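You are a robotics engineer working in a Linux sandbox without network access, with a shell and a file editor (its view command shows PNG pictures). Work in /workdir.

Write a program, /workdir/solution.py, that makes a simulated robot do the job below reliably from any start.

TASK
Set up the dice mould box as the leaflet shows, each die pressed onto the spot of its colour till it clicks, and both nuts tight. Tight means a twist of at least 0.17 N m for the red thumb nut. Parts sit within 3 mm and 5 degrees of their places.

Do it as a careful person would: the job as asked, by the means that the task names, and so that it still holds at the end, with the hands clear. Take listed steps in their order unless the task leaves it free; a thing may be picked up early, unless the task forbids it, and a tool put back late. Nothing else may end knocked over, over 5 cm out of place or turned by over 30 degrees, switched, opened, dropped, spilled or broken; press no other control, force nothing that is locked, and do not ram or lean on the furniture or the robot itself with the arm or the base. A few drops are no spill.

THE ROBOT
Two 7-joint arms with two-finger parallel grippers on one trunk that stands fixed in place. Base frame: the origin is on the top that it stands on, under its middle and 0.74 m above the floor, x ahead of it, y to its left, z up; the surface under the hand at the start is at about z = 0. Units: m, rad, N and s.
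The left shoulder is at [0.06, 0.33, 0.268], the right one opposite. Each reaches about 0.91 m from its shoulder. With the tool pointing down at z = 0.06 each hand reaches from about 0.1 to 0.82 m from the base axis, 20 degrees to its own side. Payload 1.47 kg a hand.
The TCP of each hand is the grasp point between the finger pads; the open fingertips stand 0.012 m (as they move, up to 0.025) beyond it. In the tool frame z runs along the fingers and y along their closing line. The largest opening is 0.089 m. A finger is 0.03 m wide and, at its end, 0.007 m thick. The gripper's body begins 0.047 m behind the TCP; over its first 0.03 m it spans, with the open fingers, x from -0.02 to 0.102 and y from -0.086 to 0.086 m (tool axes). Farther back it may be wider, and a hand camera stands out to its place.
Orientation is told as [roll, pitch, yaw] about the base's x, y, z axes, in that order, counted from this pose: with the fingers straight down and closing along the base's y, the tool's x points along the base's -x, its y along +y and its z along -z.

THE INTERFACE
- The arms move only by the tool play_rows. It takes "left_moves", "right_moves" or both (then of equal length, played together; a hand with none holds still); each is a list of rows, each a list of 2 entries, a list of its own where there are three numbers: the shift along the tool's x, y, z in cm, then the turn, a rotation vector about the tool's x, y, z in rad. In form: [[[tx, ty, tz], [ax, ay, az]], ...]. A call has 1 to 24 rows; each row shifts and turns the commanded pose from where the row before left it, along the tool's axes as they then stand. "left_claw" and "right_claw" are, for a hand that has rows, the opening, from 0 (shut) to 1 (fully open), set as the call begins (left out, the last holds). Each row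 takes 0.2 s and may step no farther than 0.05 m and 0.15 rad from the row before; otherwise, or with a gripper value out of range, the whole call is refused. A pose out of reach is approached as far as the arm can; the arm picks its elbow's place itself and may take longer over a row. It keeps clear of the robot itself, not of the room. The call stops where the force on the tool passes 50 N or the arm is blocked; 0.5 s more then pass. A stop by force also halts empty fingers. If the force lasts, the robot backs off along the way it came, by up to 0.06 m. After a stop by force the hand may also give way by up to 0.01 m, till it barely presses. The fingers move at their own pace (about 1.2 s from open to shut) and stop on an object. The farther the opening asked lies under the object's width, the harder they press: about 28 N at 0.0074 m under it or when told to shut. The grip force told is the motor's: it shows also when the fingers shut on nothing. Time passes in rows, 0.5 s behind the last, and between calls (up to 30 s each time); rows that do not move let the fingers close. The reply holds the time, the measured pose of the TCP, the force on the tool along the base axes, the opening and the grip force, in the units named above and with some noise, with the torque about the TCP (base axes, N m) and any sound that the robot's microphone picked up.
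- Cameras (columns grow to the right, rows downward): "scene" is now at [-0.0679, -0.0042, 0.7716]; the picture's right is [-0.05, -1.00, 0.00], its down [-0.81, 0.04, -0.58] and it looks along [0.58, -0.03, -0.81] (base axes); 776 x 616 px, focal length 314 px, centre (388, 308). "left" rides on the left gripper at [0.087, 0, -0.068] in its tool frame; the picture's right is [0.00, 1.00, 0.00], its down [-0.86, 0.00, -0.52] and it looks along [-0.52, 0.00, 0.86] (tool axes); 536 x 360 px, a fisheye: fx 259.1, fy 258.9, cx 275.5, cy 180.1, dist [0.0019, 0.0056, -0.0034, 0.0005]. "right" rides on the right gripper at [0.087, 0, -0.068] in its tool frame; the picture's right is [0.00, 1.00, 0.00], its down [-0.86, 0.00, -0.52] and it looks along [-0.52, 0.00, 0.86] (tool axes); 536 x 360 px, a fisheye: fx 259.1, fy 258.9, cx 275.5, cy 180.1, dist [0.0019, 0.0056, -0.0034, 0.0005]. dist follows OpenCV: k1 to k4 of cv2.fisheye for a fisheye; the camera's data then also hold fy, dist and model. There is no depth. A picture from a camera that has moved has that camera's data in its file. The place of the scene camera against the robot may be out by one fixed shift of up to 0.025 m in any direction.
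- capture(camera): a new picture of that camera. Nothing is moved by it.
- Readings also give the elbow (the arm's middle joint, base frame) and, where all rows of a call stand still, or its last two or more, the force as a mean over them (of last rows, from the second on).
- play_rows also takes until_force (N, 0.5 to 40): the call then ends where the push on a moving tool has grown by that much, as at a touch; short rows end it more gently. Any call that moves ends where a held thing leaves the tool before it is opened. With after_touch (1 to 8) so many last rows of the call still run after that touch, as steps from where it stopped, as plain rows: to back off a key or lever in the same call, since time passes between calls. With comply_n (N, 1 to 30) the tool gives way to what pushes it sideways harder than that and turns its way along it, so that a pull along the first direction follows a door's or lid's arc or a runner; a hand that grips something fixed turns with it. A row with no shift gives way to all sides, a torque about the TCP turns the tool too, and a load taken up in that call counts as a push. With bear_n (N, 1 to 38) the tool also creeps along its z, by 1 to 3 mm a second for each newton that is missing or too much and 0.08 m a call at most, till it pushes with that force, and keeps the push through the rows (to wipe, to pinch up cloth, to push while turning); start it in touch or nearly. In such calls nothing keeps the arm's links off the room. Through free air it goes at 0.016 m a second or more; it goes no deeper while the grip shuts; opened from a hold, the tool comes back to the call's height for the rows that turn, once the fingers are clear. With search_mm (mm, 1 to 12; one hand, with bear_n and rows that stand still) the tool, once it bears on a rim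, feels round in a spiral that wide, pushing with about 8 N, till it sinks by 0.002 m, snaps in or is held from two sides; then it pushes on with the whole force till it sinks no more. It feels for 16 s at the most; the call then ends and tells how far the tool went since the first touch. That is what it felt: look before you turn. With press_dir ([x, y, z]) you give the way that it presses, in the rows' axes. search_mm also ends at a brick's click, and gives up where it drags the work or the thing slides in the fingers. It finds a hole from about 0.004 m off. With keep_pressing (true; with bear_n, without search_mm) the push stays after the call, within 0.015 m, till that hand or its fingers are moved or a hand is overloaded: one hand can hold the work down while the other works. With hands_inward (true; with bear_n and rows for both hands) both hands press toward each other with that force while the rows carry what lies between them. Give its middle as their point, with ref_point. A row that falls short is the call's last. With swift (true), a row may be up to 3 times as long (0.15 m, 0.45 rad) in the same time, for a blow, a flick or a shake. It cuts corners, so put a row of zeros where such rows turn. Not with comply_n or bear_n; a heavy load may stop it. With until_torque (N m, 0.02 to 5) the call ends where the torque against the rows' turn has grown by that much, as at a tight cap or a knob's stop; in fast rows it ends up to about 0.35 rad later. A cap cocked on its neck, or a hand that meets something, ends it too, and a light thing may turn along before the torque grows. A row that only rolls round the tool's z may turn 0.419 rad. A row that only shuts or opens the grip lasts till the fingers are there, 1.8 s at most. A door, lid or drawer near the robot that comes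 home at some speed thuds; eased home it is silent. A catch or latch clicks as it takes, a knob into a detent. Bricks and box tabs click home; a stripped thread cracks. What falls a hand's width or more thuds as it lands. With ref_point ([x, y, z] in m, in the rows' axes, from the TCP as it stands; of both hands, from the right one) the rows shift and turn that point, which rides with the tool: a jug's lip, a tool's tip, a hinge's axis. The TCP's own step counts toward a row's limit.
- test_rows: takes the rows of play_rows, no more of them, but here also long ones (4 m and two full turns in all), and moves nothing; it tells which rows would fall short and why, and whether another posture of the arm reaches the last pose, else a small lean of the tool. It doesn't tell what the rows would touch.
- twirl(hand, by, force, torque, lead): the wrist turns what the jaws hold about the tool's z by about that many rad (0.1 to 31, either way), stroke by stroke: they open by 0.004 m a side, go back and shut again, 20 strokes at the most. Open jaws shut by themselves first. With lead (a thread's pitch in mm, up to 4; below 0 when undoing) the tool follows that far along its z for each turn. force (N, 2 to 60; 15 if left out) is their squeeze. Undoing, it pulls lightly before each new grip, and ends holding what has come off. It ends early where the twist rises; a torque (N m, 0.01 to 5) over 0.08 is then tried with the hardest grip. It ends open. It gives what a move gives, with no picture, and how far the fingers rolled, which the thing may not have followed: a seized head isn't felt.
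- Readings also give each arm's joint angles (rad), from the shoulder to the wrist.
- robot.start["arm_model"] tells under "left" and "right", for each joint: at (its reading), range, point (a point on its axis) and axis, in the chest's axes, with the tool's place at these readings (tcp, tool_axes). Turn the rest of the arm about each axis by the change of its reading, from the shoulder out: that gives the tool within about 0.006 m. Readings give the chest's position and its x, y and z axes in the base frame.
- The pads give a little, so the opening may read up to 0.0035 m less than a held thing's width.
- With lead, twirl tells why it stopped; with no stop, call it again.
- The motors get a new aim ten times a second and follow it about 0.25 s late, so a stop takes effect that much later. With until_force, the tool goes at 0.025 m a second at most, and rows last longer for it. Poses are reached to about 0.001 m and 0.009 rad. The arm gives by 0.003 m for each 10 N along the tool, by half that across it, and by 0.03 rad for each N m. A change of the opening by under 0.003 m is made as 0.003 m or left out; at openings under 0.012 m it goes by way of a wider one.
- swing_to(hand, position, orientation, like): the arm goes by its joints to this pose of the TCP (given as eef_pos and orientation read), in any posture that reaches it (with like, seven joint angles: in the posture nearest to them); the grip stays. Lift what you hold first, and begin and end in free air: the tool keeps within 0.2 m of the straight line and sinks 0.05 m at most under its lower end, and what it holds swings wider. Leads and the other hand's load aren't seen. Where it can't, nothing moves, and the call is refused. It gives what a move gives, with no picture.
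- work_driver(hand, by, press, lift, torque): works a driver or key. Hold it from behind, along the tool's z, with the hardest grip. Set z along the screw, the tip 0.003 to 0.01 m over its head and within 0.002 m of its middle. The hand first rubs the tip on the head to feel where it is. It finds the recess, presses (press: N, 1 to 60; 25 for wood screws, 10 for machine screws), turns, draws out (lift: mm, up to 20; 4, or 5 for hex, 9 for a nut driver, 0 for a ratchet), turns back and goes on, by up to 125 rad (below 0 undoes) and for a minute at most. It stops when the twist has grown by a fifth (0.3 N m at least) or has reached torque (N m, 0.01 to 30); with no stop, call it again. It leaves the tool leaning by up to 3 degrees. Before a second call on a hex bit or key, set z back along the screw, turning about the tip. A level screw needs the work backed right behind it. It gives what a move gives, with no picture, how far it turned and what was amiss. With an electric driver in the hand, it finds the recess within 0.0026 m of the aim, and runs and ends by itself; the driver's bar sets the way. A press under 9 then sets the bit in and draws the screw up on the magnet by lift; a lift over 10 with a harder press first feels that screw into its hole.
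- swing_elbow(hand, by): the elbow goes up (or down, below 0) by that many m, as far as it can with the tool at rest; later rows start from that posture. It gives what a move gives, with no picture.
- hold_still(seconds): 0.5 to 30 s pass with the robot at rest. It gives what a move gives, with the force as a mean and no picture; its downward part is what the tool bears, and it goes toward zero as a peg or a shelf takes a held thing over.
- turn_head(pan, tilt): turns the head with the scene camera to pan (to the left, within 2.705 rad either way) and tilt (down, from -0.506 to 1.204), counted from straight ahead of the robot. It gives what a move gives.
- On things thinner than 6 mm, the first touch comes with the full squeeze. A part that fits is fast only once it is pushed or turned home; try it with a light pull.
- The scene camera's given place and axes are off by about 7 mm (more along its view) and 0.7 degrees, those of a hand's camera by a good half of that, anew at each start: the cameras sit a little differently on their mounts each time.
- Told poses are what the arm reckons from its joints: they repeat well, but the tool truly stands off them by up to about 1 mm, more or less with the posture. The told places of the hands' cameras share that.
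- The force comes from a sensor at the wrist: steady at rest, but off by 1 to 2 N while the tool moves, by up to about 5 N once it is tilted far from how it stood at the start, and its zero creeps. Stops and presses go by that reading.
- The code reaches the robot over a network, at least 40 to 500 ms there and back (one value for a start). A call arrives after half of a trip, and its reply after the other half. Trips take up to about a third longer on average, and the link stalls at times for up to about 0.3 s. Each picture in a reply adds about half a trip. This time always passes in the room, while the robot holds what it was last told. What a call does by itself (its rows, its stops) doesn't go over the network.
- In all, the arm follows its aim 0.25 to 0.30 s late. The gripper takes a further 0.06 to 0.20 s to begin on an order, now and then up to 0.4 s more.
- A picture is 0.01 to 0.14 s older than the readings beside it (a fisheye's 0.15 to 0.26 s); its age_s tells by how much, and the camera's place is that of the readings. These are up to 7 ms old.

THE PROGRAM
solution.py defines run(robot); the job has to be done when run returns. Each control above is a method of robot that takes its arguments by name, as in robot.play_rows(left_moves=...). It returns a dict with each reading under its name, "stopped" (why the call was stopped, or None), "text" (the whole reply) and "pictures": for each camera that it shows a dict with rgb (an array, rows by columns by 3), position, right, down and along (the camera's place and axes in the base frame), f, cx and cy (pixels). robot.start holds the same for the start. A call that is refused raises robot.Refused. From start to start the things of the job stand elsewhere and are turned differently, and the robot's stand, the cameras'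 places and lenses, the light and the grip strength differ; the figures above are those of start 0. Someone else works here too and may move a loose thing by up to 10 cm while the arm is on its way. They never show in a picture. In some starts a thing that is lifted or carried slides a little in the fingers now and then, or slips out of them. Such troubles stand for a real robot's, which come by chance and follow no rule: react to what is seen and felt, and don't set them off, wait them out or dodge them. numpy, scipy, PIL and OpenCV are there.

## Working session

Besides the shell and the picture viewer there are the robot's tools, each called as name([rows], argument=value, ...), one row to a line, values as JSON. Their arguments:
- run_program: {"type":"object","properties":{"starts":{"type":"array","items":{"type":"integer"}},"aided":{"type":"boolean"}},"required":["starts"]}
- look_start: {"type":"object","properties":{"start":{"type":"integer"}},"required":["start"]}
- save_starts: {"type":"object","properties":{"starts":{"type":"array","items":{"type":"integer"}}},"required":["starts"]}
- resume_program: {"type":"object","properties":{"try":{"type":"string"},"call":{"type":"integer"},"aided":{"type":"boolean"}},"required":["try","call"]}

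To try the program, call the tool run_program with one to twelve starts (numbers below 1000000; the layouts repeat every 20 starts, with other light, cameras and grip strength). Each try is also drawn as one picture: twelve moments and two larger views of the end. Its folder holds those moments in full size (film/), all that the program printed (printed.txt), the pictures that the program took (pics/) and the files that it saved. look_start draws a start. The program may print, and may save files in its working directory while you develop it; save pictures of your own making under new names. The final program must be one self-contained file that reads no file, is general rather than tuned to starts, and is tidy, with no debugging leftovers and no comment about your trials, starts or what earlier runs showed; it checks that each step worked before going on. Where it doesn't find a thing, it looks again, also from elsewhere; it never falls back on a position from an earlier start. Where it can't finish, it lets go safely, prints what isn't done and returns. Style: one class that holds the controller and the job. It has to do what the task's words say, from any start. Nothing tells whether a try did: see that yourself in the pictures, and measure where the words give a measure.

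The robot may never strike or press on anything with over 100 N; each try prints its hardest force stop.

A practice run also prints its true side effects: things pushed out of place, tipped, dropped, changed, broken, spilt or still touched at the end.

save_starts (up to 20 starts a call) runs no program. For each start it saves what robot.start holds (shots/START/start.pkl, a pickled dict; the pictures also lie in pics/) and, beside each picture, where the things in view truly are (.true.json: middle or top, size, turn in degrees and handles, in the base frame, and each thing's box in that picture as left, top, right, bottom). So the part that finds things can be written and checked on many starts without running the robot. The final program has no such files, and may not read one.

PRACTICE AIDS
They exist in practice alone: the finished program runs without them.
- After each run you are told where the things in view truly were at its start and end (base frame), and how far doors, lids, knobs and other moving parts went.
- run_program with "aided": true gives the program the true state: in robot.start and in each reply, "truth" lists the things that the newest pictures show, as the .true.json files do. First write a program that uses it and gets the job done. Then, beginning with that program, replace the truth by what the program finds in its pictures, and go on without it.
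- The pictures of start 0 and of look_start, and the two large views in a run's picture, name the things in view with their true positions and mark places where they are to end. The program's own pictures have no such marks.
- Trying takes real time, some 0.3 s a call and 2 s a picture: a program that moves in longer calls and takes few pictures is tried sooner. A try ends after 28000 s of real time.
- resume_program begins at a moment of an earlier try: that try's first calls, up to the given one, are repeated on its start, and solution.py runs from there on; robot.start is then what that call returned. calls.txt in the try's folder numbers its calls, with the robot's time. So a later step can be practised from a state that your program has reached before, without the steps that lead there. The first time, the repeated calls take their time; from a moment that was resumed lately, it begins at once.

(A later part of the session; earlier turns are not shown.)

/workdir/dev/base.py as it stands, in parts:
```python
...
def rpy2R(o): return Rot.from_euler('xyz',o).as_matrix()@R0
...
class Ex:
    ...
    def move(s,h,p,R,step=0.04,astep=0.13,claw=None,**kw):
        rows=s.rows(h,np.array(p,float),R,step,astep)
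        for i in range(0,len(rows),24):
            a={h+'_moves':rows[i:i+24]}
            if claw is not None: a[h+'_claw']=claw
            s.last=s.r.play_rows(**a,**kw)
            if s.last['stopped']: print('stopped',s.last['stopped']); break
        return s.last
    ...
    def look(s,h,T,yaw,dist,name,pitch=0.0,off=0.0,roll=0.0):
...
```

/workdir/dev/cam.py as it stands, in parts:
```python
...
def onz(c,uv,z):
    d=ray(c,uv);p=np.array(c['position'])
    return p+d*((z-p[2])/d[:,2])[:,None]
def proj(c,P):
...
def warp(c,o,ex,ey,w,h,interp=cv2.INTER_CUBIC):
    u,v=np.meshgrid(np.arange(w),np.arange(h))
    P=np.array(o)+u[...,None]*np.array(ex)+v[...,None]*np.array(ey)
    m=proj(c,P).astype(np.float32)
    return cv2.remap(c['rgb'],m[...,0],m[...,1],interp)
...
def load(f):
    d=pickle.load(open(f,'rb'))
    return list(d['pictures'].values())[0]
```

View /workdir/tmp/a.png

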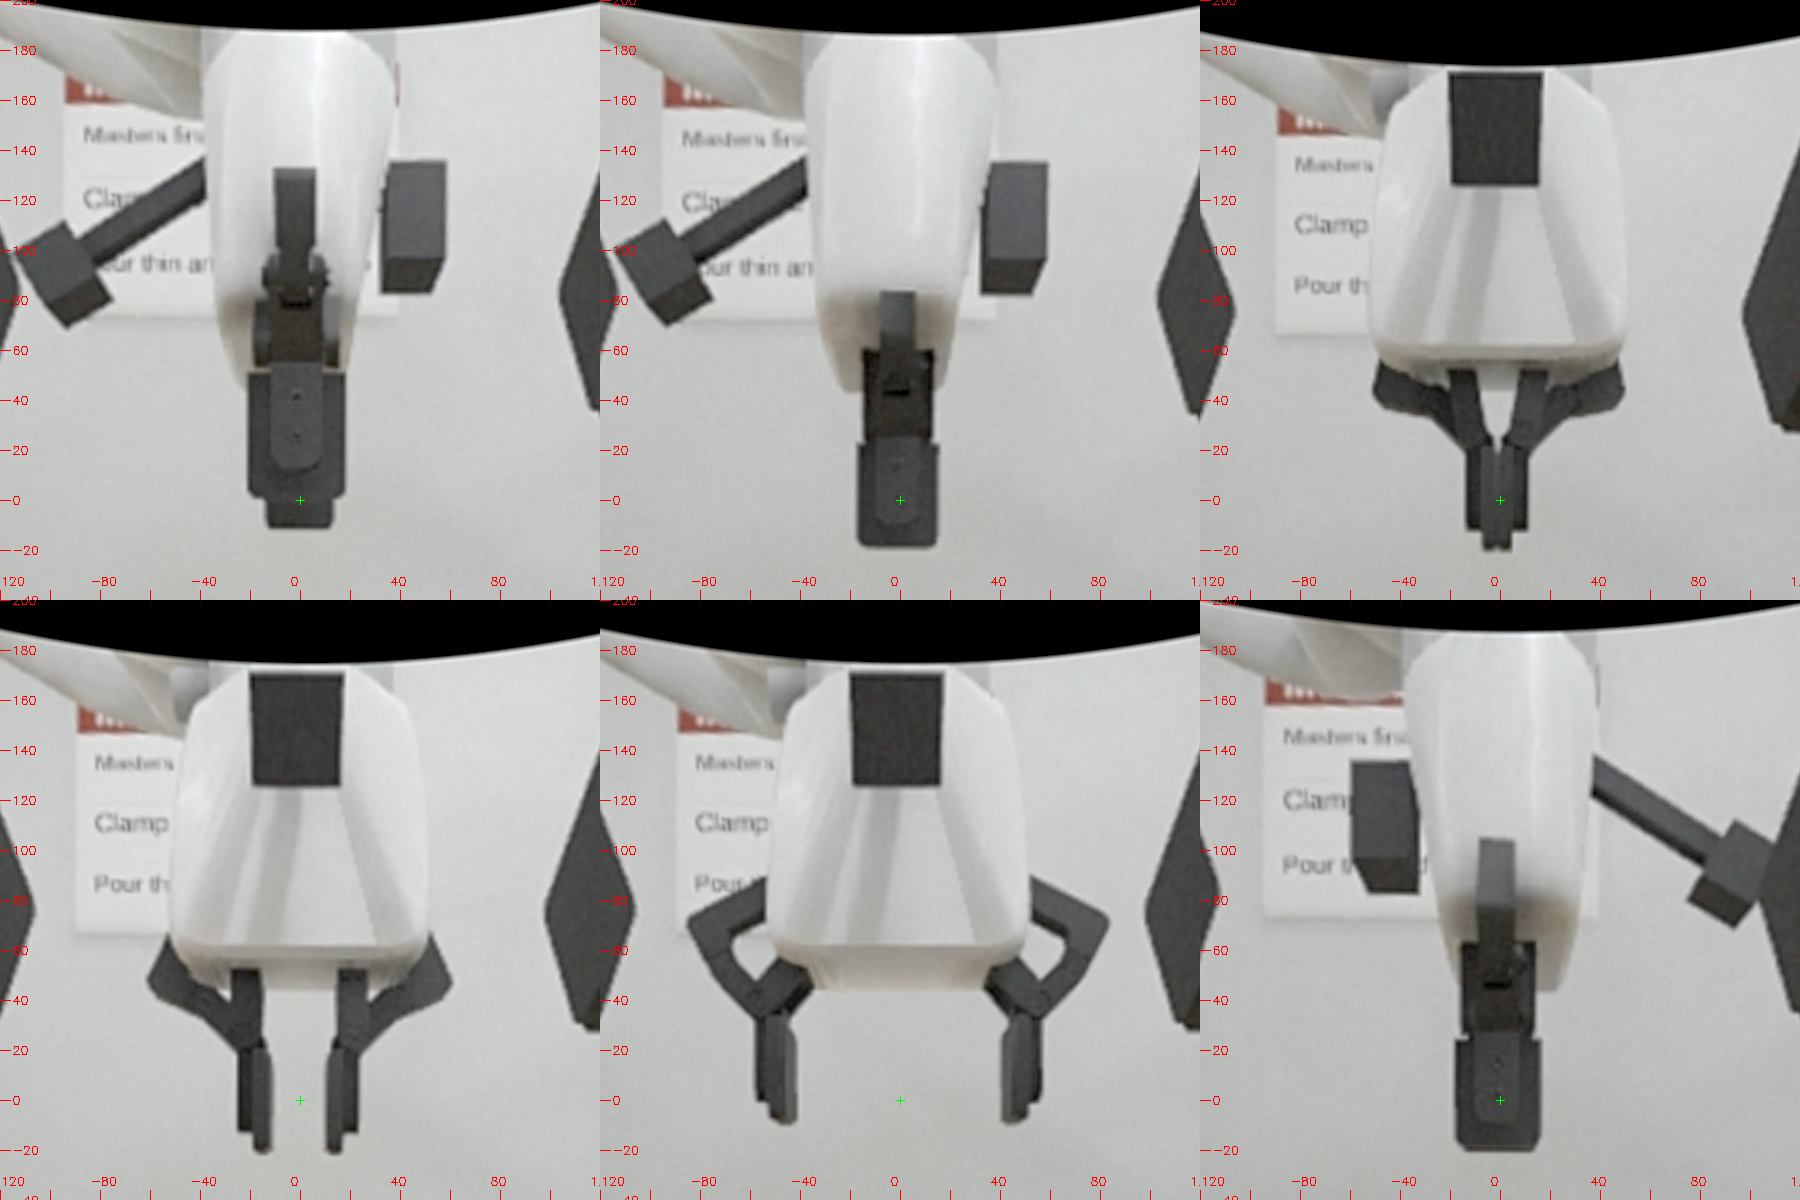

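```bash
cd /workdir; cat > tmp/ba.py <<'E'
import sys;sys.path.insert(0,'dev')
from cam import *
from scipy.optimize import least_squares
from scipy.spatial.transform import Rotation as Rot
from scipy.ndimage import map_coordinates
np.set_printoptions(precision=2,suppress=True,linewidth=150)
def corr(c,d):
    A=np.array([c['right'],c['down'],c['along']]); c=dict(c)
    c['position']=np.array(c['position'])+d[:3]@A
    B=Rot.from_rotvec(d[3:6]).as_matrix().T@A
    c['right'],c['down'],c['along']=B
    if len(d)>6: c['f']*=1+d[6]; c['fy']*=1+d[6]
    return c
S=np.array([[-42,15],[-14,15],[14,15],[42,15],[-28,-15],[0,-15],[28,-15]])*1e-3
def W(b,P):
    P=np.array(P,float)
    if P.shape[-1]==2: P=np.concatenate([P,np.zeros(P.shape[:-1]+(1,))],-1)
    return P@Rot.from_euler('z',b[3]).as_matrix().T+b[:3]
def edges(c,b,S,r,rng):
    lab=cv2.cvtColor(c['rgb'].astype('f4')/255,cv2.COLOR_RGB2YCrCb)
    out=[]
    a=np.linspace(0,2*np.pi,40,endpoint=False); u=np.c_[np.cos(a),np.sin(a)]
    t=np.linspace(-rng,rng,41)
    for k,s in enumerate(S):
        P=s+u[:,None,:]*(r+t)[None,:,None]
        m=proj(c,W(b,P))
        v=np.stack([map_coordinates(c['rgb'][...,i].astype('f4'),[m[...,1],m[...,0]],order=1) for i in range(3)],-1)
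        i0=np.median(v[:,:3].reshape(-1,3),0); o=np.median(v[:,-3:].reshape(-1,3),0)
        al=((v-o)@(i0-o))/((i0-o)@(i0-o))
        for j in range(len(a)):
            x=np.nonzero((al[j,:-1]>=.5)&(al[j,1:]<.5))[0]
            if len(x)==1:
                x=x[0];w=(al[j,x]-.5)/(al[j,x]-al[j,x+1]); out.append((k,*(m[j,x]*(1-w)+m[j,x+1]*w)))
    return np.array(out)
if __name__=='__main__':
  res={}
  for h in ('left','right'):
    C=[load(f'runs/007_start0/{h}{i}.pkl') for i in range(15)]
    b=np.array([0.526,0.01,0.012,np.radians(-150)]); d=np.zeros(7); Sx=S.copy(); r=0.0115
    if h=='left':
        im=warp(C[2],W(b,[-.13,.075]),W(b,[.0003,0])-b[:3],W(b,[0,-.0003])-b[:3],866,500); cv2.imwrite('tmp/a.png',im[...,::-1])
    kin=np.zeros((15,3))
    for it,rng in enumerate((.005,.004,.003,.003)):
        def cam(i,d,kin):
            c=corr(C[i],d); c['position']=c['position']+kin[i]; return c
        E=[edges(cam(i,d,kin),b,Sx,r,rng) for i in range(15)]
        def f(x):
            d=x[:7];b=x[7:11];Sx=x[11:25].reshape(7,2);r=x[25];kin=x[26:].reshape(15,3);o=[]
            for i,e in enumerate(E):
                P=(onz(cam(i,d,kin),e[:,1:],b[2])-b[:3])@Rot.from_euler('z',b[3]).as_matrix()
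                o.append((np.linalg.norm(P[:,:2]-Sx[e[:,0].astype(int)],axis=1)-r)*1e3/0.3)
            o.append(kin.ravel()*1e3/0.4); o.append((Sx-S).mean(0)*1e6); o.append([np.sum(S[:,0]*Sx[:,1]-S[:,1]*Sx[:,0])*1e7]);o.append([d[6]*1e2])
            return np.concatenate(o)
        x=least_squares(f,np.r_[d,b,Sx.ravel(),r,kin.ravel()],loss='soft_l1',x_scale=1e-3)
        rms=np.std(x.fun[:-49])*0.3;x=x.x
        d=x[:7];b=x[7:11];Sx=x[11:25].reshape(7,2);r=x[25];kin=x[26:].reshape(15,3)
    print(h,'rms',rms,'d',d*1e3,'b',b[:3]*1e3,np.degrees(b[3]),'r',r*1e3);print(Sx.T*1e3);print(kin.T*1e3)
    res[h]=(d,b,kin)
  pickle.dump(res,open('tmp/ba0.pkl','wb'))
E
time python3 tmp/ba.py
```

```text
/workdir/tmp/ba.py:29: RuntimeWarning: invalid value encountered in divide
  al=((v-o)@(i0-o))/((i0-o)@(i0-o))
Traceback (most recent call last):
  File "/workdir/tmp/ba.py", line 54, in <module>
    x=least_squares(f,np.r_[d,b,Sx.ravel(),r,kin.ravel()],loss='soft_l1',x_scale=1e-3)
  File "/workdir/tmp/ba.py", line 50, in f
    P=(onz(cam(i,d,kin),e[:,1:],b[2])-b[:3])@Rot.from_euler('z',b[3]).as_matrix()
                        ~^^^^^^
IndexError: too many indices for array: array is 1-dimensional, but 2 were indexed

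real	0m26.485s
user	0m44.895s
sys	0m0.193s
```

View /workdir/tmp/a.png

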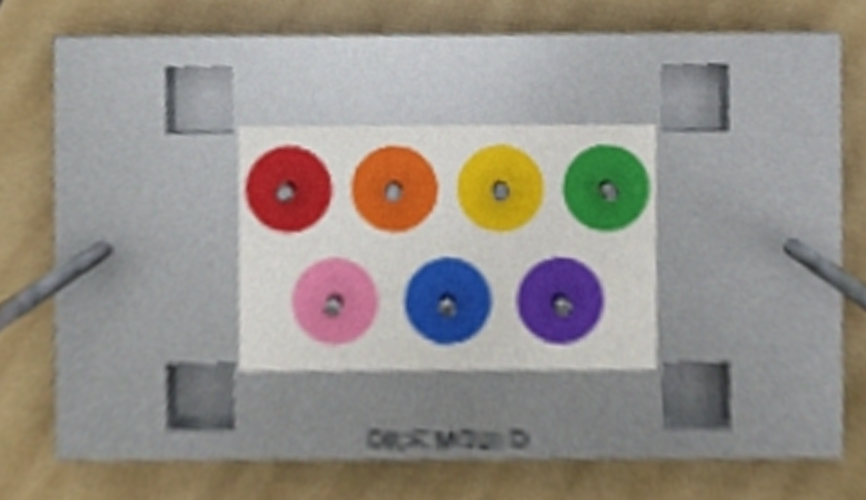

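```bash
cd /workdir; sed -i 's/^S=.*/S=np.array([[-48,17],[-16,17],[16,17],[48,17],[-34,-17],[0,-17],[34,-17]])*1e-3/; s/r=0.0115/r=0.013/; s/b=np.array(\[0.526,0.01,0.012,/b=np.array([0.526,0.01,0.010,/; s/return np.array(out)/return np.array(out).reshape(-1,3)/' tmp/ba.py; export OMP_NUM_THREADS=1 OPENBLAS_NUM_THREADS=1; time python3 tmp/ba.py
```

```text
Still running in the background as job /tmp/bash_jobs.1000/812bb2ee52f5 (pid 1404).
```

```bash
kill -- -$(cat /tmp/bash_jobs.1000/812bb2ee52f5/pid); cat /tmp/bash_jobs.1000/812bb2ee52f5/stdout; cd /workdir; python3 - <<'E'
s=open('tmp/ba.py').read()
s=s.replace("""x=least_squares(f,np.r_[d,b,Sx.ravel(),r,kin.ravel()],loss='soft_l1',x_scale=1e-3)
        rms=np.std(x.fun[:-49])*0.3;x=x.x
""","""x=np.r_[d,b,Sx.ravel(),r,kin.ravel()]
        for _ in range(3):
            r0=f(x);J=np.array([(f(x+e*1e-6)-r0)/1e-6 for e in np.eye(len(x))]).T
            w=1/np.sqrt(1+r0**2/4);w[-49:]=1
            x=x-np.linalg.lstsq(J*w[:,None],r0*w,rcond=None)[0]
        rms=np.median(abs(f(x)[:-49]))*0.3*1.48;print([len(e) for e in E],rms)
""")
open('tmp/ba.py','w').write(s)
E
export OMP_NUM_THREADS=1 OPENBLAS_NUM_THREADS=1; time timeout 200 python3 tmp/ba.py
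```

```text
[280, 280, 280, 280, 280, 280, 280, 279, 171, 280, 243, 280, 276, 257, 280] 0.09924878262128949
[280, 280, 280, 280, 280, 280, 280, 280, 280, 280, 280, 280, 274, 280, 280] 0.09463124812216982
[280, 280, 280, 280, 280, 280, 280, 280, 280, 280, 280, 280, 275, 280, 280] 0.09390425595426008
[280, 280, 280, 280, 280, 280, 280, 280, 280, 280, 280, 280, 275, 280, 280] 0.0938810111452245
left rms 0.0938810111452245 d [-3.15  1.18  1.59 -4.74 -0.76  0.01 -1.78] b [525.67   9.45  13.91] -149.75698181449417 r 12.745664375633067
[[-47.11 -15.71  15.73  47.13 -33.45   0.01  33.4 ]
 [ 16.75  16.76  16.73  16.74 -16.7  -16.65 -16.63]]
[[-0.52 -0.36  0.24  0.39  0.32 -0.03  0.02 -0.27 -0.29 -0.19  0.41 -0.13 -0.12  0.21  0.33]
 [-0.09 -0.44 -0.16 -0.01  0.28  0.08 -0.15 -0.32 -0.07  0.02  0.16  0.17  0.23  0.05  0.25]
 [ 0.48  0.28 -0.02 -0.23  0.12  0.13 -0.46 -0.28 -0.38 -0.53 -0.22 -0.13  0.69  0.11  0.44]]
[205, 179, 173, 187, 195, 214, 244, 86, 126, 166, 216, 100, 85, 125, 156] 0.4304049868096626
[280, 280, 280, 280, 280, 280, 280, 100, 280, 280, 280, 280, 214, 280, 280] 0.08270559357092391
[280, 280, 280, 280, 280, 280, 280, 171, 280, 280, 280, 280, 278, 280, 280] 0.08201555113559177
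[280, 280, 280, 280, 280, 280, 280, 280, 280, 280, 280, 280, 278, 280, 280] 0.08278305733435819
right rms 0.08278305733435819 d [-3.03 -5.37  8.5  -1.15  6.55 -2.91  0.52] b [525.75   9.46  14.03] -149.760036074118 r 12.759117351521835
[[-47.25 -15.75  15.76  47.26 -33.5   -0.01  33.48]
 [ 16.79  16.78  16.78  16.78 -16.74 -16.7  -16.7 ]]
[[-0.4  -0.2   0.14  0.3   0.2  -0.24  0.24 -0.41  0.33 -0.34  0.12  0.13 -0.22  0.12  0.22]
 [ 0.04  0.15  0.14 -0.1  -0.03 -0.22  0.21  0.31  0.01  0.07 -0.23 -0.29  0.12  0.02 -0.2 ]
 [ 0.42  0.36  0.18 -0.11  0.01 -0.02 -0.18 -0.39 -0.38 -0.14 -0.4  -0.18  0.64 -0.09  0.27]]
real	0m5.909s
user	0m5.732s
sys	0m0.116s
```

```bash
cd /workdir; cat > tmp/sw.py <<'E'
import sys;sys.path.insert(0,'dev');sys.path.insert(0,'tmp')
from ba import *
res=pickle.load(open('tmp/ba0.pkl','rb'))
V=[]
for h in ('left','right'):
    d,b,kin=res[h]
    for i in range(15):
        c=corr(load(f'runs/007_start0/{h}{i}.pkl'),d);c['position']=c['position']+kin[i];V.append((c,b))
def sweep(x,y,z,half,r=0.0001,V=V,red=np.median):
    n=int(2*half/r)
    L=[warp(c,W(b,[x-half,y+half,z-b[2]]),W(b,[r,0])-b[:3],W(b,[0,-r])-b[:3],n,n) for c,b in V]
    im=red(np.array(L),0).astype('uint8').copy()
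    return im
def grid(im,x,y,half,r=0.0001,lab=''):
    n=im.shape[0]
    for k in range(-30,31):
        p=int(round(n/2+k*0.001/r)); l=10 if k%5==0 else 4
        cv2.line(im,(p,0),(p,l),(0,0,255));cv2.line(im,(0,p),(l,p),(0,0,255))
    cv2.drawMarker(im,(n//2,n//2),(0,255,255),0,6); cv2.putText(im,lab,(14,n-6),0,0.45,(0,0,0))
    return im
if __name__=='__main__':
  rows=[]
  for (x,y),zs in (((0.048,0.017),(14,16,18,19,20,22)),((-0.048,0.017),(14,16,18,19,20,22)),((0.075,0.045),(14,12,10,8,7,5)),((-0.075,-0.045),(14,12,10,8,7,5))):
    rows.append(np.hstack([grid(sweep(x,y,z*1e-3,0.015),x,y,0.015,lab=f'{x*1e3:.0f},{y*1e3:.0f} z{z}') for z in zs]))
  rows.append(np.hstack([grid(sweep(x,0,z*1e-3,0.015),x,0,0.015,lab=f'{x*1e3:.0f} z{z}') for x in (0.104,-0.104) for z in (14,86,88)]))
  cv2.imwrite('tmp/a.png',np.vstack(rows)[...,::-1])
E
export OMP_NUM_THREADS=1 OPENBLAS_NUM_THREADS=1; time python3 tmp/sw.py
```

```text
real	0m9.207s
user	0m8.910s
sys	0m0.292s
```

View /workdir/tmp/a.png

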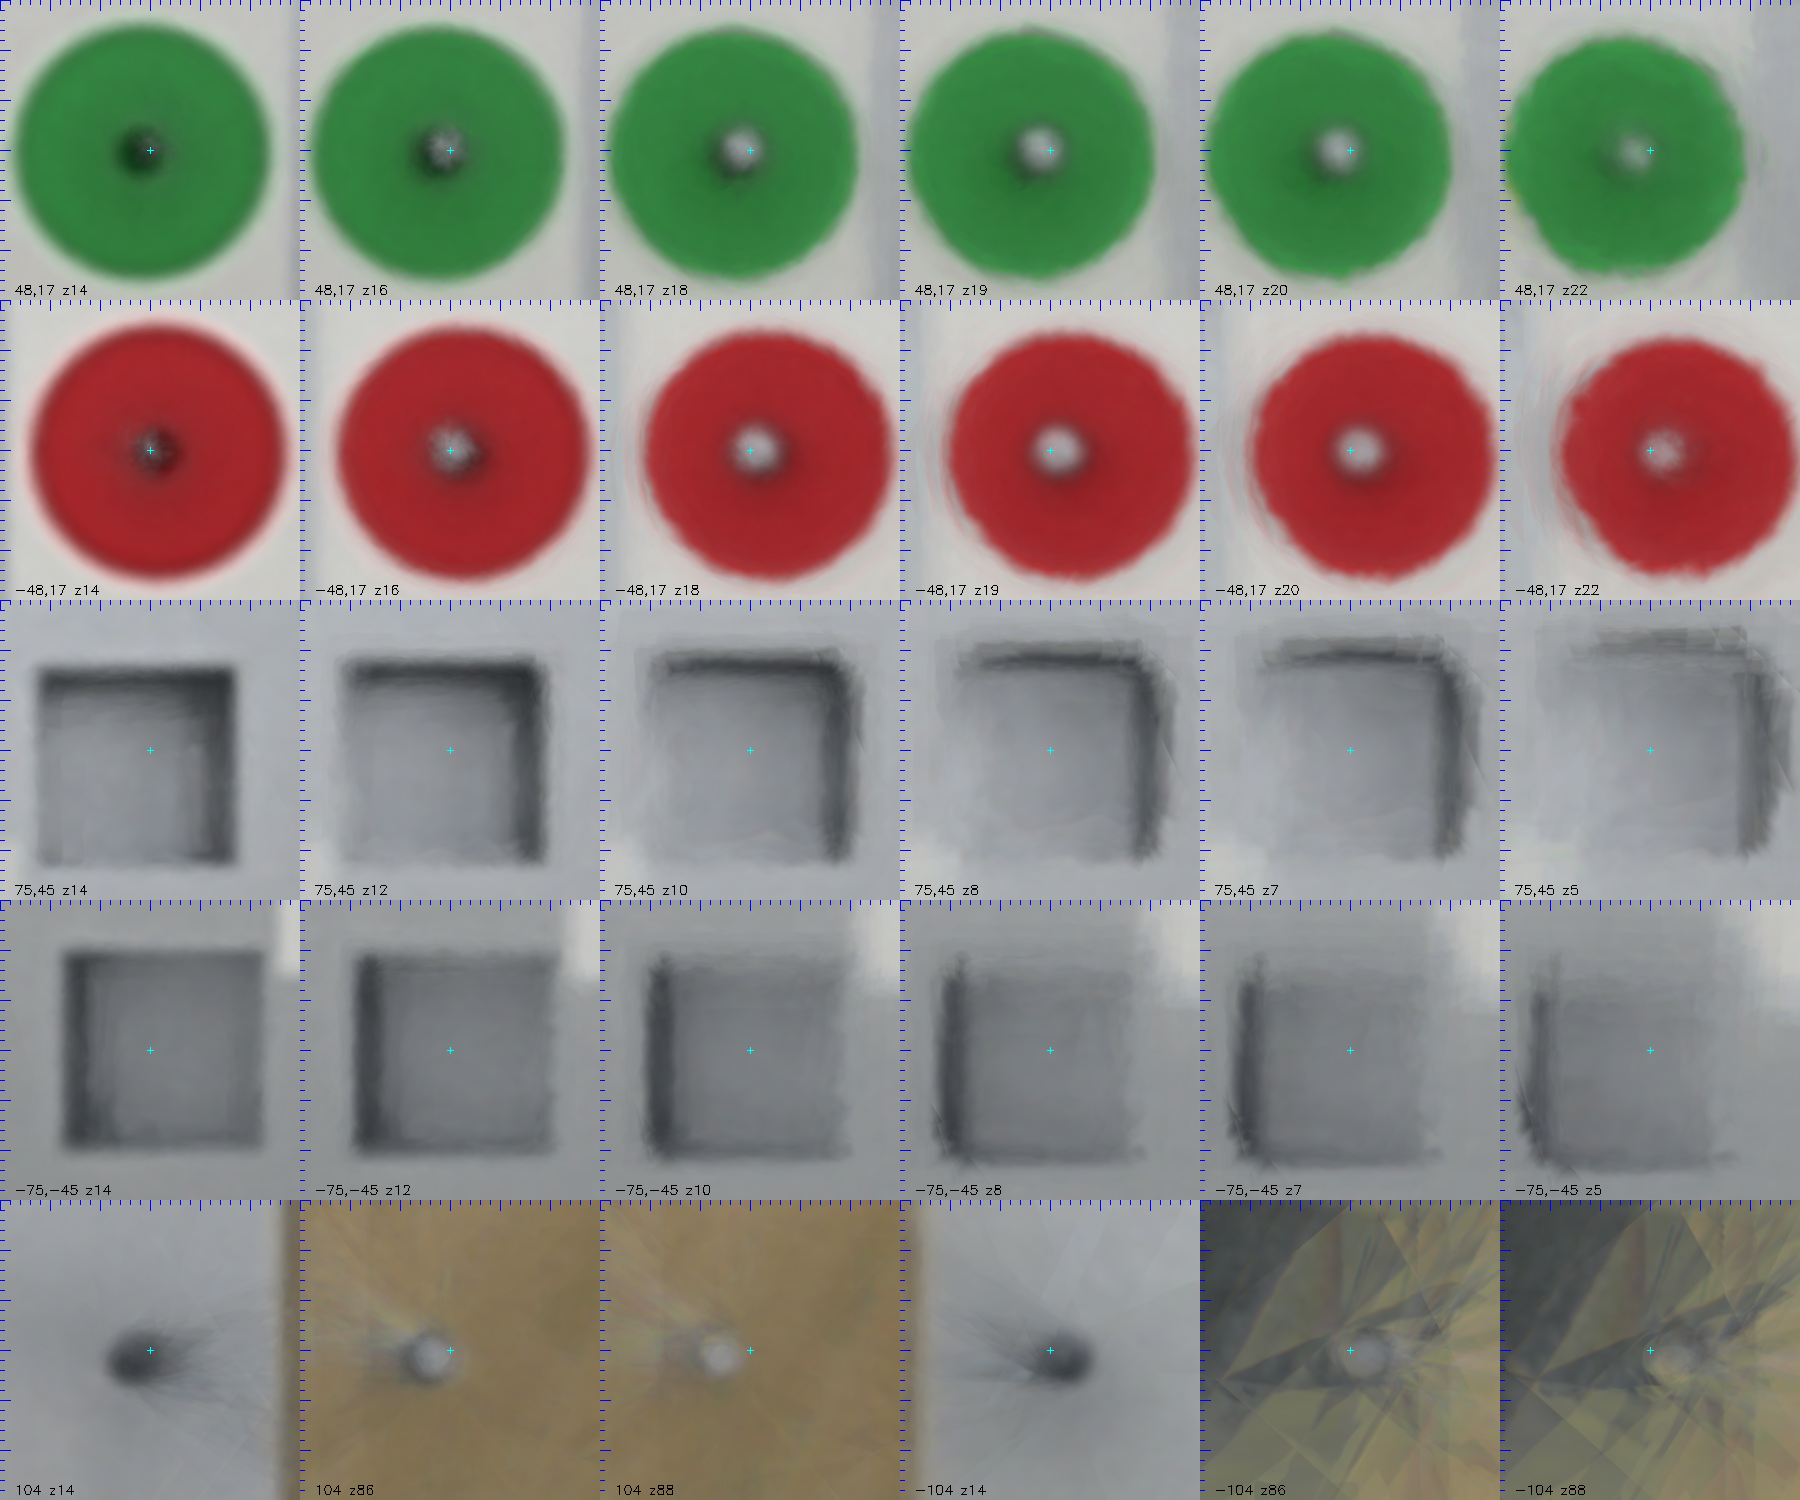

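```bash
cd /workdir; export OMP_NUM_THREADS=1 OPENBLAS_NUM_THREADS=1; sed -i 's/o.append(\[d\[6\]\*1e2\])/o.append([d[6]*1e2]);o.append([(Sx[3,0]-Sx[0,0]-0.096)*1e6])/; s/-49/-50/g' tmp/ba.py; python3 tmp/ba.py | grep -v '^\[[0-9]'
cat > tmp/sw2.py <<'E'
import sys;sys.path.insert(0,'dev');sys.path.insert(0,'tmp')
from sw import *
def prof(p0,p1,z,n=401):
    t=np.linspace(0,1,n)[:,None,None];d=np.array(p1)-p0;nn=np.array([-d[1],d[0]])/np.linalg.norm(d)
    P=p0+t*d+np.linspace(-.004,.004,9)[None,:,None]*nn
    P=np.concatenate([P,np.full(P.shape[:2]+(1,),z)],-1);L=[]
    for c,b in V:
        m=proj(c,W(b,P));g=c['rgb'].astype('f4')[...,2]
        v=map_coordinates(g,[m[...,1],m[...,0]],order=1).mean(1);L.append(v)
    v=np.median(L,0);from scipy.ndimage import gaussian_filter1d as gf
    g=abs(gf(v,8,order=1));i=g.argmax();return (p0+d*i/(n-1))*1e3
print('outline',prof(np.array([.115,.03]),[.125,.03],0)[0],prof(np.array([-.115,.03]),[-.125,.03],0)[0],prof(np.array([0,.06]),[0,.07],0)[1],prof(np.array([0.06,-.06]),[0.06,-.07],0)[1])
for sx in (1,-1):
  for sy in (1,-1):
    x,y=sx*.075,sy*.045-.001
    e=[prof(np.array([x+s*.0085,y]),[x+s*.0125,y],0)[0] for s in (-1,1)]+[prof(np.array([x,y+s*.0085]),[x,y+s*.0125],0)[1] for s in (-1,1)]
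    print(np.array(e),e[1]-e[0],e[3]-e[2])
E
python3 tmp/sw2.py
cat > tmp/col.py <<'E'
import sys;sys.path.insert(0,'dev')
from cam import *
import collections
D=collections.defaultdict(list);sz=collections.defaultdict(set)
for s in range(20):
    st=pickle.load(open(f'shots/{s}/start.pkl','rb'))
    for cn,c in st['pictures'].items():
        hsv=cv2.cvtColor(c['rgb'].astype('f4')/255,cv2.COLOR_RGB2HSV)
        for t in json.load(open(f'shots/{s}/pics/000_{cn}.true.json'))['things']:
            sz[t['name']].add((tuple(t['size']),t['tilt']))
            if 'die' not in t['name'] and 'clamp' not in t['name']: continue
            l,tp,r,b=t['box'];p=hsv[max(tp,0):b+1,max(l,0):r+1].reshape(-1,3)
            if len(p)<40: continue
            bg=hsv[max(tp-6,0):b+7,max(l-6,0):r+7];bg=np.median(np.r_[bg[0],bg[-1],bg[:,0],bg[:,-1]],0)
            if not 25<bg[0]<55 or bg[1]<.15: continue
            D['table',cn=='scene'].append(bg)
            v=p[:,1]*np.exp(1j*np.radians(p[:,0]));dv=abs(v-bg[1]*np.exp(1j*np.radians(bg[0])))*(p[:,2]>.15)
            q=p[dv>=np.percentile(dv,85)];q[:,0]=(q[:,0]+60)%360-60
            D[t['name'].split()[0],cn=='scene'].append(np.median(q,0))
np.set_printoptions(precision=2,suppress=True)
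for k in sorted(D):
    a=np.array(D[k]);print(k,len(a),*[np.percentile(a[:,i],[3,50,97]) for i in range(3)])
print(dict(sz))
E
python3 tmp/col.py
```

```text
left rms 0.09649546192690962 d [-3.22  1.81 -2.08 -4.96 -0.71 -0.11 -4.23] b [525.7    9.42  14.07] -149.74849685192262 r 12.983189748332727
[[-47.99 -16.    16.03  48.01 -34.07   0.01  34.02]
 [ 17.02  17.02  16.99  17.01 -17.05 -17.01 -16.98]]
[[-0.19 -0.19  0.11  0.08  0.11  0.06  0.13 -0.17 -0.07  0.03  0.4  -0.15 -0.31  0.01  0.14]
 [-0.05 -0.15  0.13  0.05  0.07 -0.22  0.06 -0.14 -0.09  0.01 -0.01 -0.02  0.18  0.    0.19]
 [ 0.35  0.15 -0.15 -0.36 -0.01 -0.   -0.29 -0.26 -0.28 -0.44 -0.04 -0.11  0.71  0.2   0.53]]
right rms 0.08384609381860622 d [-2.75 -7.01  9.66 -1.62  4.75  2.07  1.58] b [525.62   9.55   8.64] -150.06832650969827 r 12.966181263903835
[[-48.   -15.99  16.    48.   -34.01  -0.01  34.  ]
 [ 17.02  17.    17.    17.   -17.04 -16.99 -16.99]]
[[-1.07 -0.74  0.08  0.64  0.53 -0.36 -0.09 -2.57  1.64  0.74  0.08 -0.13  3.45 -1.58 -0.61]
 [ 0.03  0.65  0.82  0.24 -0.19 -0.64  0.66  1.31  0.35 -1.61 -1.16  1.57 -1.57 -1.47  1.01]
 [-0.08 -0.12 -0.29 -0.62 -0.47 -0.47 -0.41  3.37 -1.01 -0.92 -0.56 -0.8   3.31 -0.73 -0.22]]
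outline 119.325 -119.35 63.325 -65.625
[64.69 84.86 33.62 53.72] 20.169999999999987 20.1
[ 64.71  85.08 -56.12 -35.71] 20.369999999999976 20.409999999999997
[-85.06 -65.21  33.68  54.13] 19.849999999999994 20.449999999999996
[-85.33 -64.5  -55.76 -35.04] 20.829999999999984 20.72Traceback (most recent call last):
  File "/workdir/tmp/col.py", line 12, in <module>
    l,tp,r,b=t['box'];p=hsv[max(tp,0):b+1,max(l,0):r+1].reshape(-1,3)
             ~^^^^^^^
KeyError: 'box'
```

```bash
cd /workdir; export OMP_NUM_THREADS=1 OPENBLAS_NUM_THREADS=1; python3 - <<'E'
s=open('tmp/ba.py').read()
s=s.replace("    kin=np.zeros((15,3))\n","    kin=np.zeros((15,3))\n    if h=='right': d=np.array([-3,-5,5,-1,6.5,-3,0])*1e-3;b[2]=.014\n")
open('tmp/ba.py','w').write(s)
E
python3 tmp/ba.py | tail -11;python3 tmp/sw2.py; sed -i "s/if 'die' not in t\['name'\] and 'clamp' not in t\['name'\]: continue/if 'box' not in t or 'die' not in t['name'] and 'clamp' not in t['name']: continue/" tmp/col.py; python3 tmp/col.py
```

```text
 [ 0.35  0.15 -0.15 -0.36 -0.01 -0.   -0.29 -0.26 -0.28 -0.44 -0.04 -0.11  0.71  0.2   0.53]]
[280, 280, 280, 280, 280, 280, 280, 280, 280, 280, 280, 280, 279, 280, 280] 0.08410643806633818
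[280, 280, 280, 280, 280, 280, 280, 280, 280, 280, 280, 280, 278, 280, 280] 0.08391451549599353
[280, 280, 280, 280, 280, 280, 280, 280, 280, 280, 280, 280, 278, 280, 280] 0.08392541189227137
[280, 280, 280, 280, 280, 280, 280, 280, 280, 280, 280, 280, 278, 280, 280] 0.08394724682181057
right rms 0.08394724682181057 d [-3.05 -4.88  5.47 -1.21  6.52 -2.89 -1.53] b [525.8    9.4   14.23] -149.7614366478696 r 12.959698907617094
[[-47.99 -15.99  16.01  48.01 -34.02  -0.01  34.  ]
 [ 17.02  17.01  17.01  17.01 -17.04 -17.   -17.  ]]
[[-0.15 -0.05  0.06  0.09  0.08 -0.13  0.3  -0.27  0.28 -0.1   0.13  0.13 -0.37 -0.03  0.04]
 [ 0.02 -0.07 -0.09 -0.14  0.16 -0.01  0.15  0.15 -0.15  0.11 -0.04 -0.12  0.15  0.06 -0.17]
 [ 0.34  0.27  0.1  -0.2  -0.08 -0.1  -0.14 -0.34 -0.38 -0.02 -0.21 -0.23  0.7   0.03  0.26]]
outline 119.2 -119.35 63.175 -65.60000000000001
[64.73 84.87 33.66 53.76] 20.14 20.1
[ 65.06  85.15 -56.1  -35.83] 20.08999999999999 20.269999999999996
[-85.08 -65.32  33.93  54.04] 19.759999999999977 20.110000000000007
[-85.22 -64.5  -56.14 -35.47] 20.719999999999985 20.669999999999995
('blue', False) 36 [220.67 222.05 224.26] [0.47 0.65 0.76] [0.33 0.44 0.63]
('blue', True) 18 [221.9  223.97 227.04] [0.51 0.63 0.75] [0.33 0.39 0.52]
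('clamp', False) 38 [173.65 182.74 187.71] [0.45 0.58 0.72] [0.45 0.65 0.76]
('clamp', True) 20 [178.16 182.83 187.13] [0.53 0.64 0.68] [0.51 0.65 0.75]
('green', False) 36 [ 95.38 120.   130.44] [0.52 0.58 0.64] [0.25 0.38 0.55]
('green', True) 19 [107.11 113.4  126.93] [0.48 0.56 0.73] [0.26 0.36 0.47]
('orange', False) 39 [17.88 19.59 21.5 ] [0.72 0.81 0.89] [0.37 0.53 0.72]
('orange', True) 20 [17.64 19.38 20.49] [0.69 0.81 1.  ] [0.33 0.46 0.62]
('pink', False) 33 [-21.32 -15.62  -5.08] [0.36 0.41 0.48] [0.37 0.64 0.8 ]
('pink', True) 19 [-22.56 -15.25  -8.46] [0.35 0.42 0.49] [0.45 0.64 0.75]
('red', False) 36 [ 1.29  4.57 10.8 ] [0.68 0.78 0.86] [0.3  0.41 0.59]
('red', True) 20 [ 2.94  8.07 12.24] [0.7 0.8 1. ] [0.25 0.37 0.48]
('table', False) 255 [37.08 40.87 46.01] [0.22 0.3  0.38] [0.55 0.71 0.86]
('table', True) 134 [36.61 41.18 46.16] [0.22 0.3  0.37] [0.52 0.7  0.81]
('yellow', False) 37 [41.89 45.55 49.43] [0.75 0.82 0.91] [0.37 0.57 0.74]
('yellow', True) 18 [40.39 44.15 46.53] [0.71 0.84 1.  ] [0.26 0.5  0.61]
{'mould base': {((0.24, 0.13, 0.088), 0)}, 'grooved post': {((0.02, 0.02, 0.057), 0)}, 'long acrylic wall': {((0.138, 0.004, 0.05), 0)}, 'short acrylic wall': {((0.078, 0.004, 0.05), 0)}, 'clamp frame': {((0.232, 0.112, 0.01), 0)}, 'red four-sided die': {((0.02, 0.021, 0.031), 98)}, 'orange six-sided die': {((0.025, 0.024, 0.042), 86)}, 'yellow eight-sided die': {((0.023, 0.023, 0.039), 91)}, 'green ten-sided die': {((0.022, 0.023, 0.037), 86)}, 'pink percentile die': {((0.022, 0.023, 0.037), 85), ((0.022, 0.023, 0.037), 86)}, 'blue twelve-sided die': {((0.022, 0.021, 0.038), 88)}}
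```

```bash
cd /workdir; cat > dev/e1.py <<'E'
def run(robot):
    e=Ex(robot)
    D={'red':(0.336,-0.128),'yellow':(0.528,-0.232),'blue':(0.566,-0.173),'pink':(0.552,-0.325),'orange':(0.613,-0.339),'green':(0.664,-0.368),'purple':(0.56,-0.434)}
    e.move('left',[0.4,0.35,0.27],rpy2R([0,0,0]))
    import json
    for j,yaw in enumerate((-0.7,-2.0,-3.3,-4.6)):
        e.move('right',[0.48,-0.28,0.18],rpy2R([0,0,yaw]))
        r=robot.capture(camera='right')
        for t in r['truth']:
            if t['name'].split()[0] in D: D[t['name'].split()[0]]=t['centre'][:2]
        for k in ['blue','yellow','pink','orange','green','purple','red']:
            if k=='red' and j in (0,): continue
            if k=='red': e.move('right',[0.4,-0.2,0.15],rpy2R([0,0,yaw]))
            e.look('right',list(D[k])+[0.01],yaw,0.125,k+str(j),off=0.0)
            r=pickle.load(open(k+str(j)+'.pkl','rb'))
        e.look('right',[0.435,-0.3,0.01],yaw,0.22,'frame%d'%j,off=-0.2)
    for j,yaw in enumerate((0.5,1.8,3.0,4.2)):
        e.move('left',[0.42,0.3,0.2],rpy2R([0,0,yaw]))
        e.look('left',[0.31,0.30,0.005],yaw,0.17,'nut%d'%j,off=-0.1)
        e.move('left',[0.42,0.3,0.2],rpy2R([0,0,yaw]))
        e.look('left',[0.541,0.184,0.04],yaw,0.15,'post%d'%j,off=-0.2)
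        e.look('left',[0.46,0.33,0.03],yaw,0.2,'rack%d'%j,off=-0.2)
E
cat dev/base.py dev/e1.py > solution.py
```

```text
(no output)
```

run_program(starts=[0], aided=true)

```text
start 0: the program ran to its end; ended at 157 s after 149 calls; force stops 0; side effects: none; picture: runs/008_start0/film.png
truly, at the start (base frame, m): mould base middle [0.526, 0.01, 0.044], turned -150.0 degrees; grooved post middle [0.364, 0.166, 0.029], turned 78.0 degrees; grooved post middle [0.596, 0.255, 0.029], turned -12.0 degrees; grooved post middle [0.338, 0.214, 0.029], turned 29.0 degrees; grooved post middle [0.541, 0.184, 0.029], turned -93.0 degrees; long acrylic wall middle [0.433, 0.275, 0.03], turned 89.0 degrees; long acrylic wall middle [0.489, 0.274, 0.03], turned 89.0 degrees; short acrylic wall middle [0.436, 0.41, 0.03], turned 89.0 degrees; short acrylic wall middle [0.492, 0.409, 0.03], turned 89.0 degrees; clamp frame middle [0.435, -0.3, 0.005], turned 88.0 degrees; red four-sided die middle [0.336, -0.128, 0.006], turned 6.0 degrees; orange six-sided die middle [0.613, -0.339, 0.01], turned -174.0 degrees; yellow eight-sided die middle [0.528, -0.232, 0.009], turned 177.0 degrees; green ten-sided die middle [0.664, -0.368, 0.01], turned -130.0 degrees; pink percentile die middle [0.552, -0.325, 0.01], turned -15.0 degrees; blue twelve-sided die middle [0.566, -0.173, 0.01], turned 177.0 degrees
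truly, at the end (base frame, m): mould base middle [0.526, 0.01, 0.044], turned -150.0 degrees; grooved post middle [0.364, 0.166, 0.029], turned 78.0 degrees; grooved post middle [0.596, 0.255, 0.029], turned -12.0 degrees; grooved post middle [0.338, 0.214, 0.029], turned 29.0 degrees; grooved post middle [0.541, 0.184, 0.029], turned -93.0 degrees; long acrylic wall middle [0.433, 0.275, 0.03], turned 89.0 degrees; long acrylic wall middle [0.489, 0.274, 0.03], turned 89.0 degrees; short acrylic wall middle [0.436, 0.41, 0.03], turned 89.0 degrees; short acrylic wall middle [0.492, 0.409, 0.03], turned 89.0 degrees; clamp frame middle [0.448, -0.236, 0.005], turned 88.0 degrees; red four-sided die middle [0.336, -0.128, 0.006], turned 6.0 degrees; orange six-sided die middle [0.613, -0.339, 0.01], turned -174.0 degrees; yellow eight-sided die middle [0.528, -0.232, 0.009], turned 177.0 degrees; green ten-sided die middle [0.664, -0.368, 0.01], turned -130.0 degrees; pink percentile die middle [0.552, -0.325, 0.01], turned -15.0 degrees; blue twelve-sided die middle [0.566, -0.173, 0.01], turned 177.0 degrees
```

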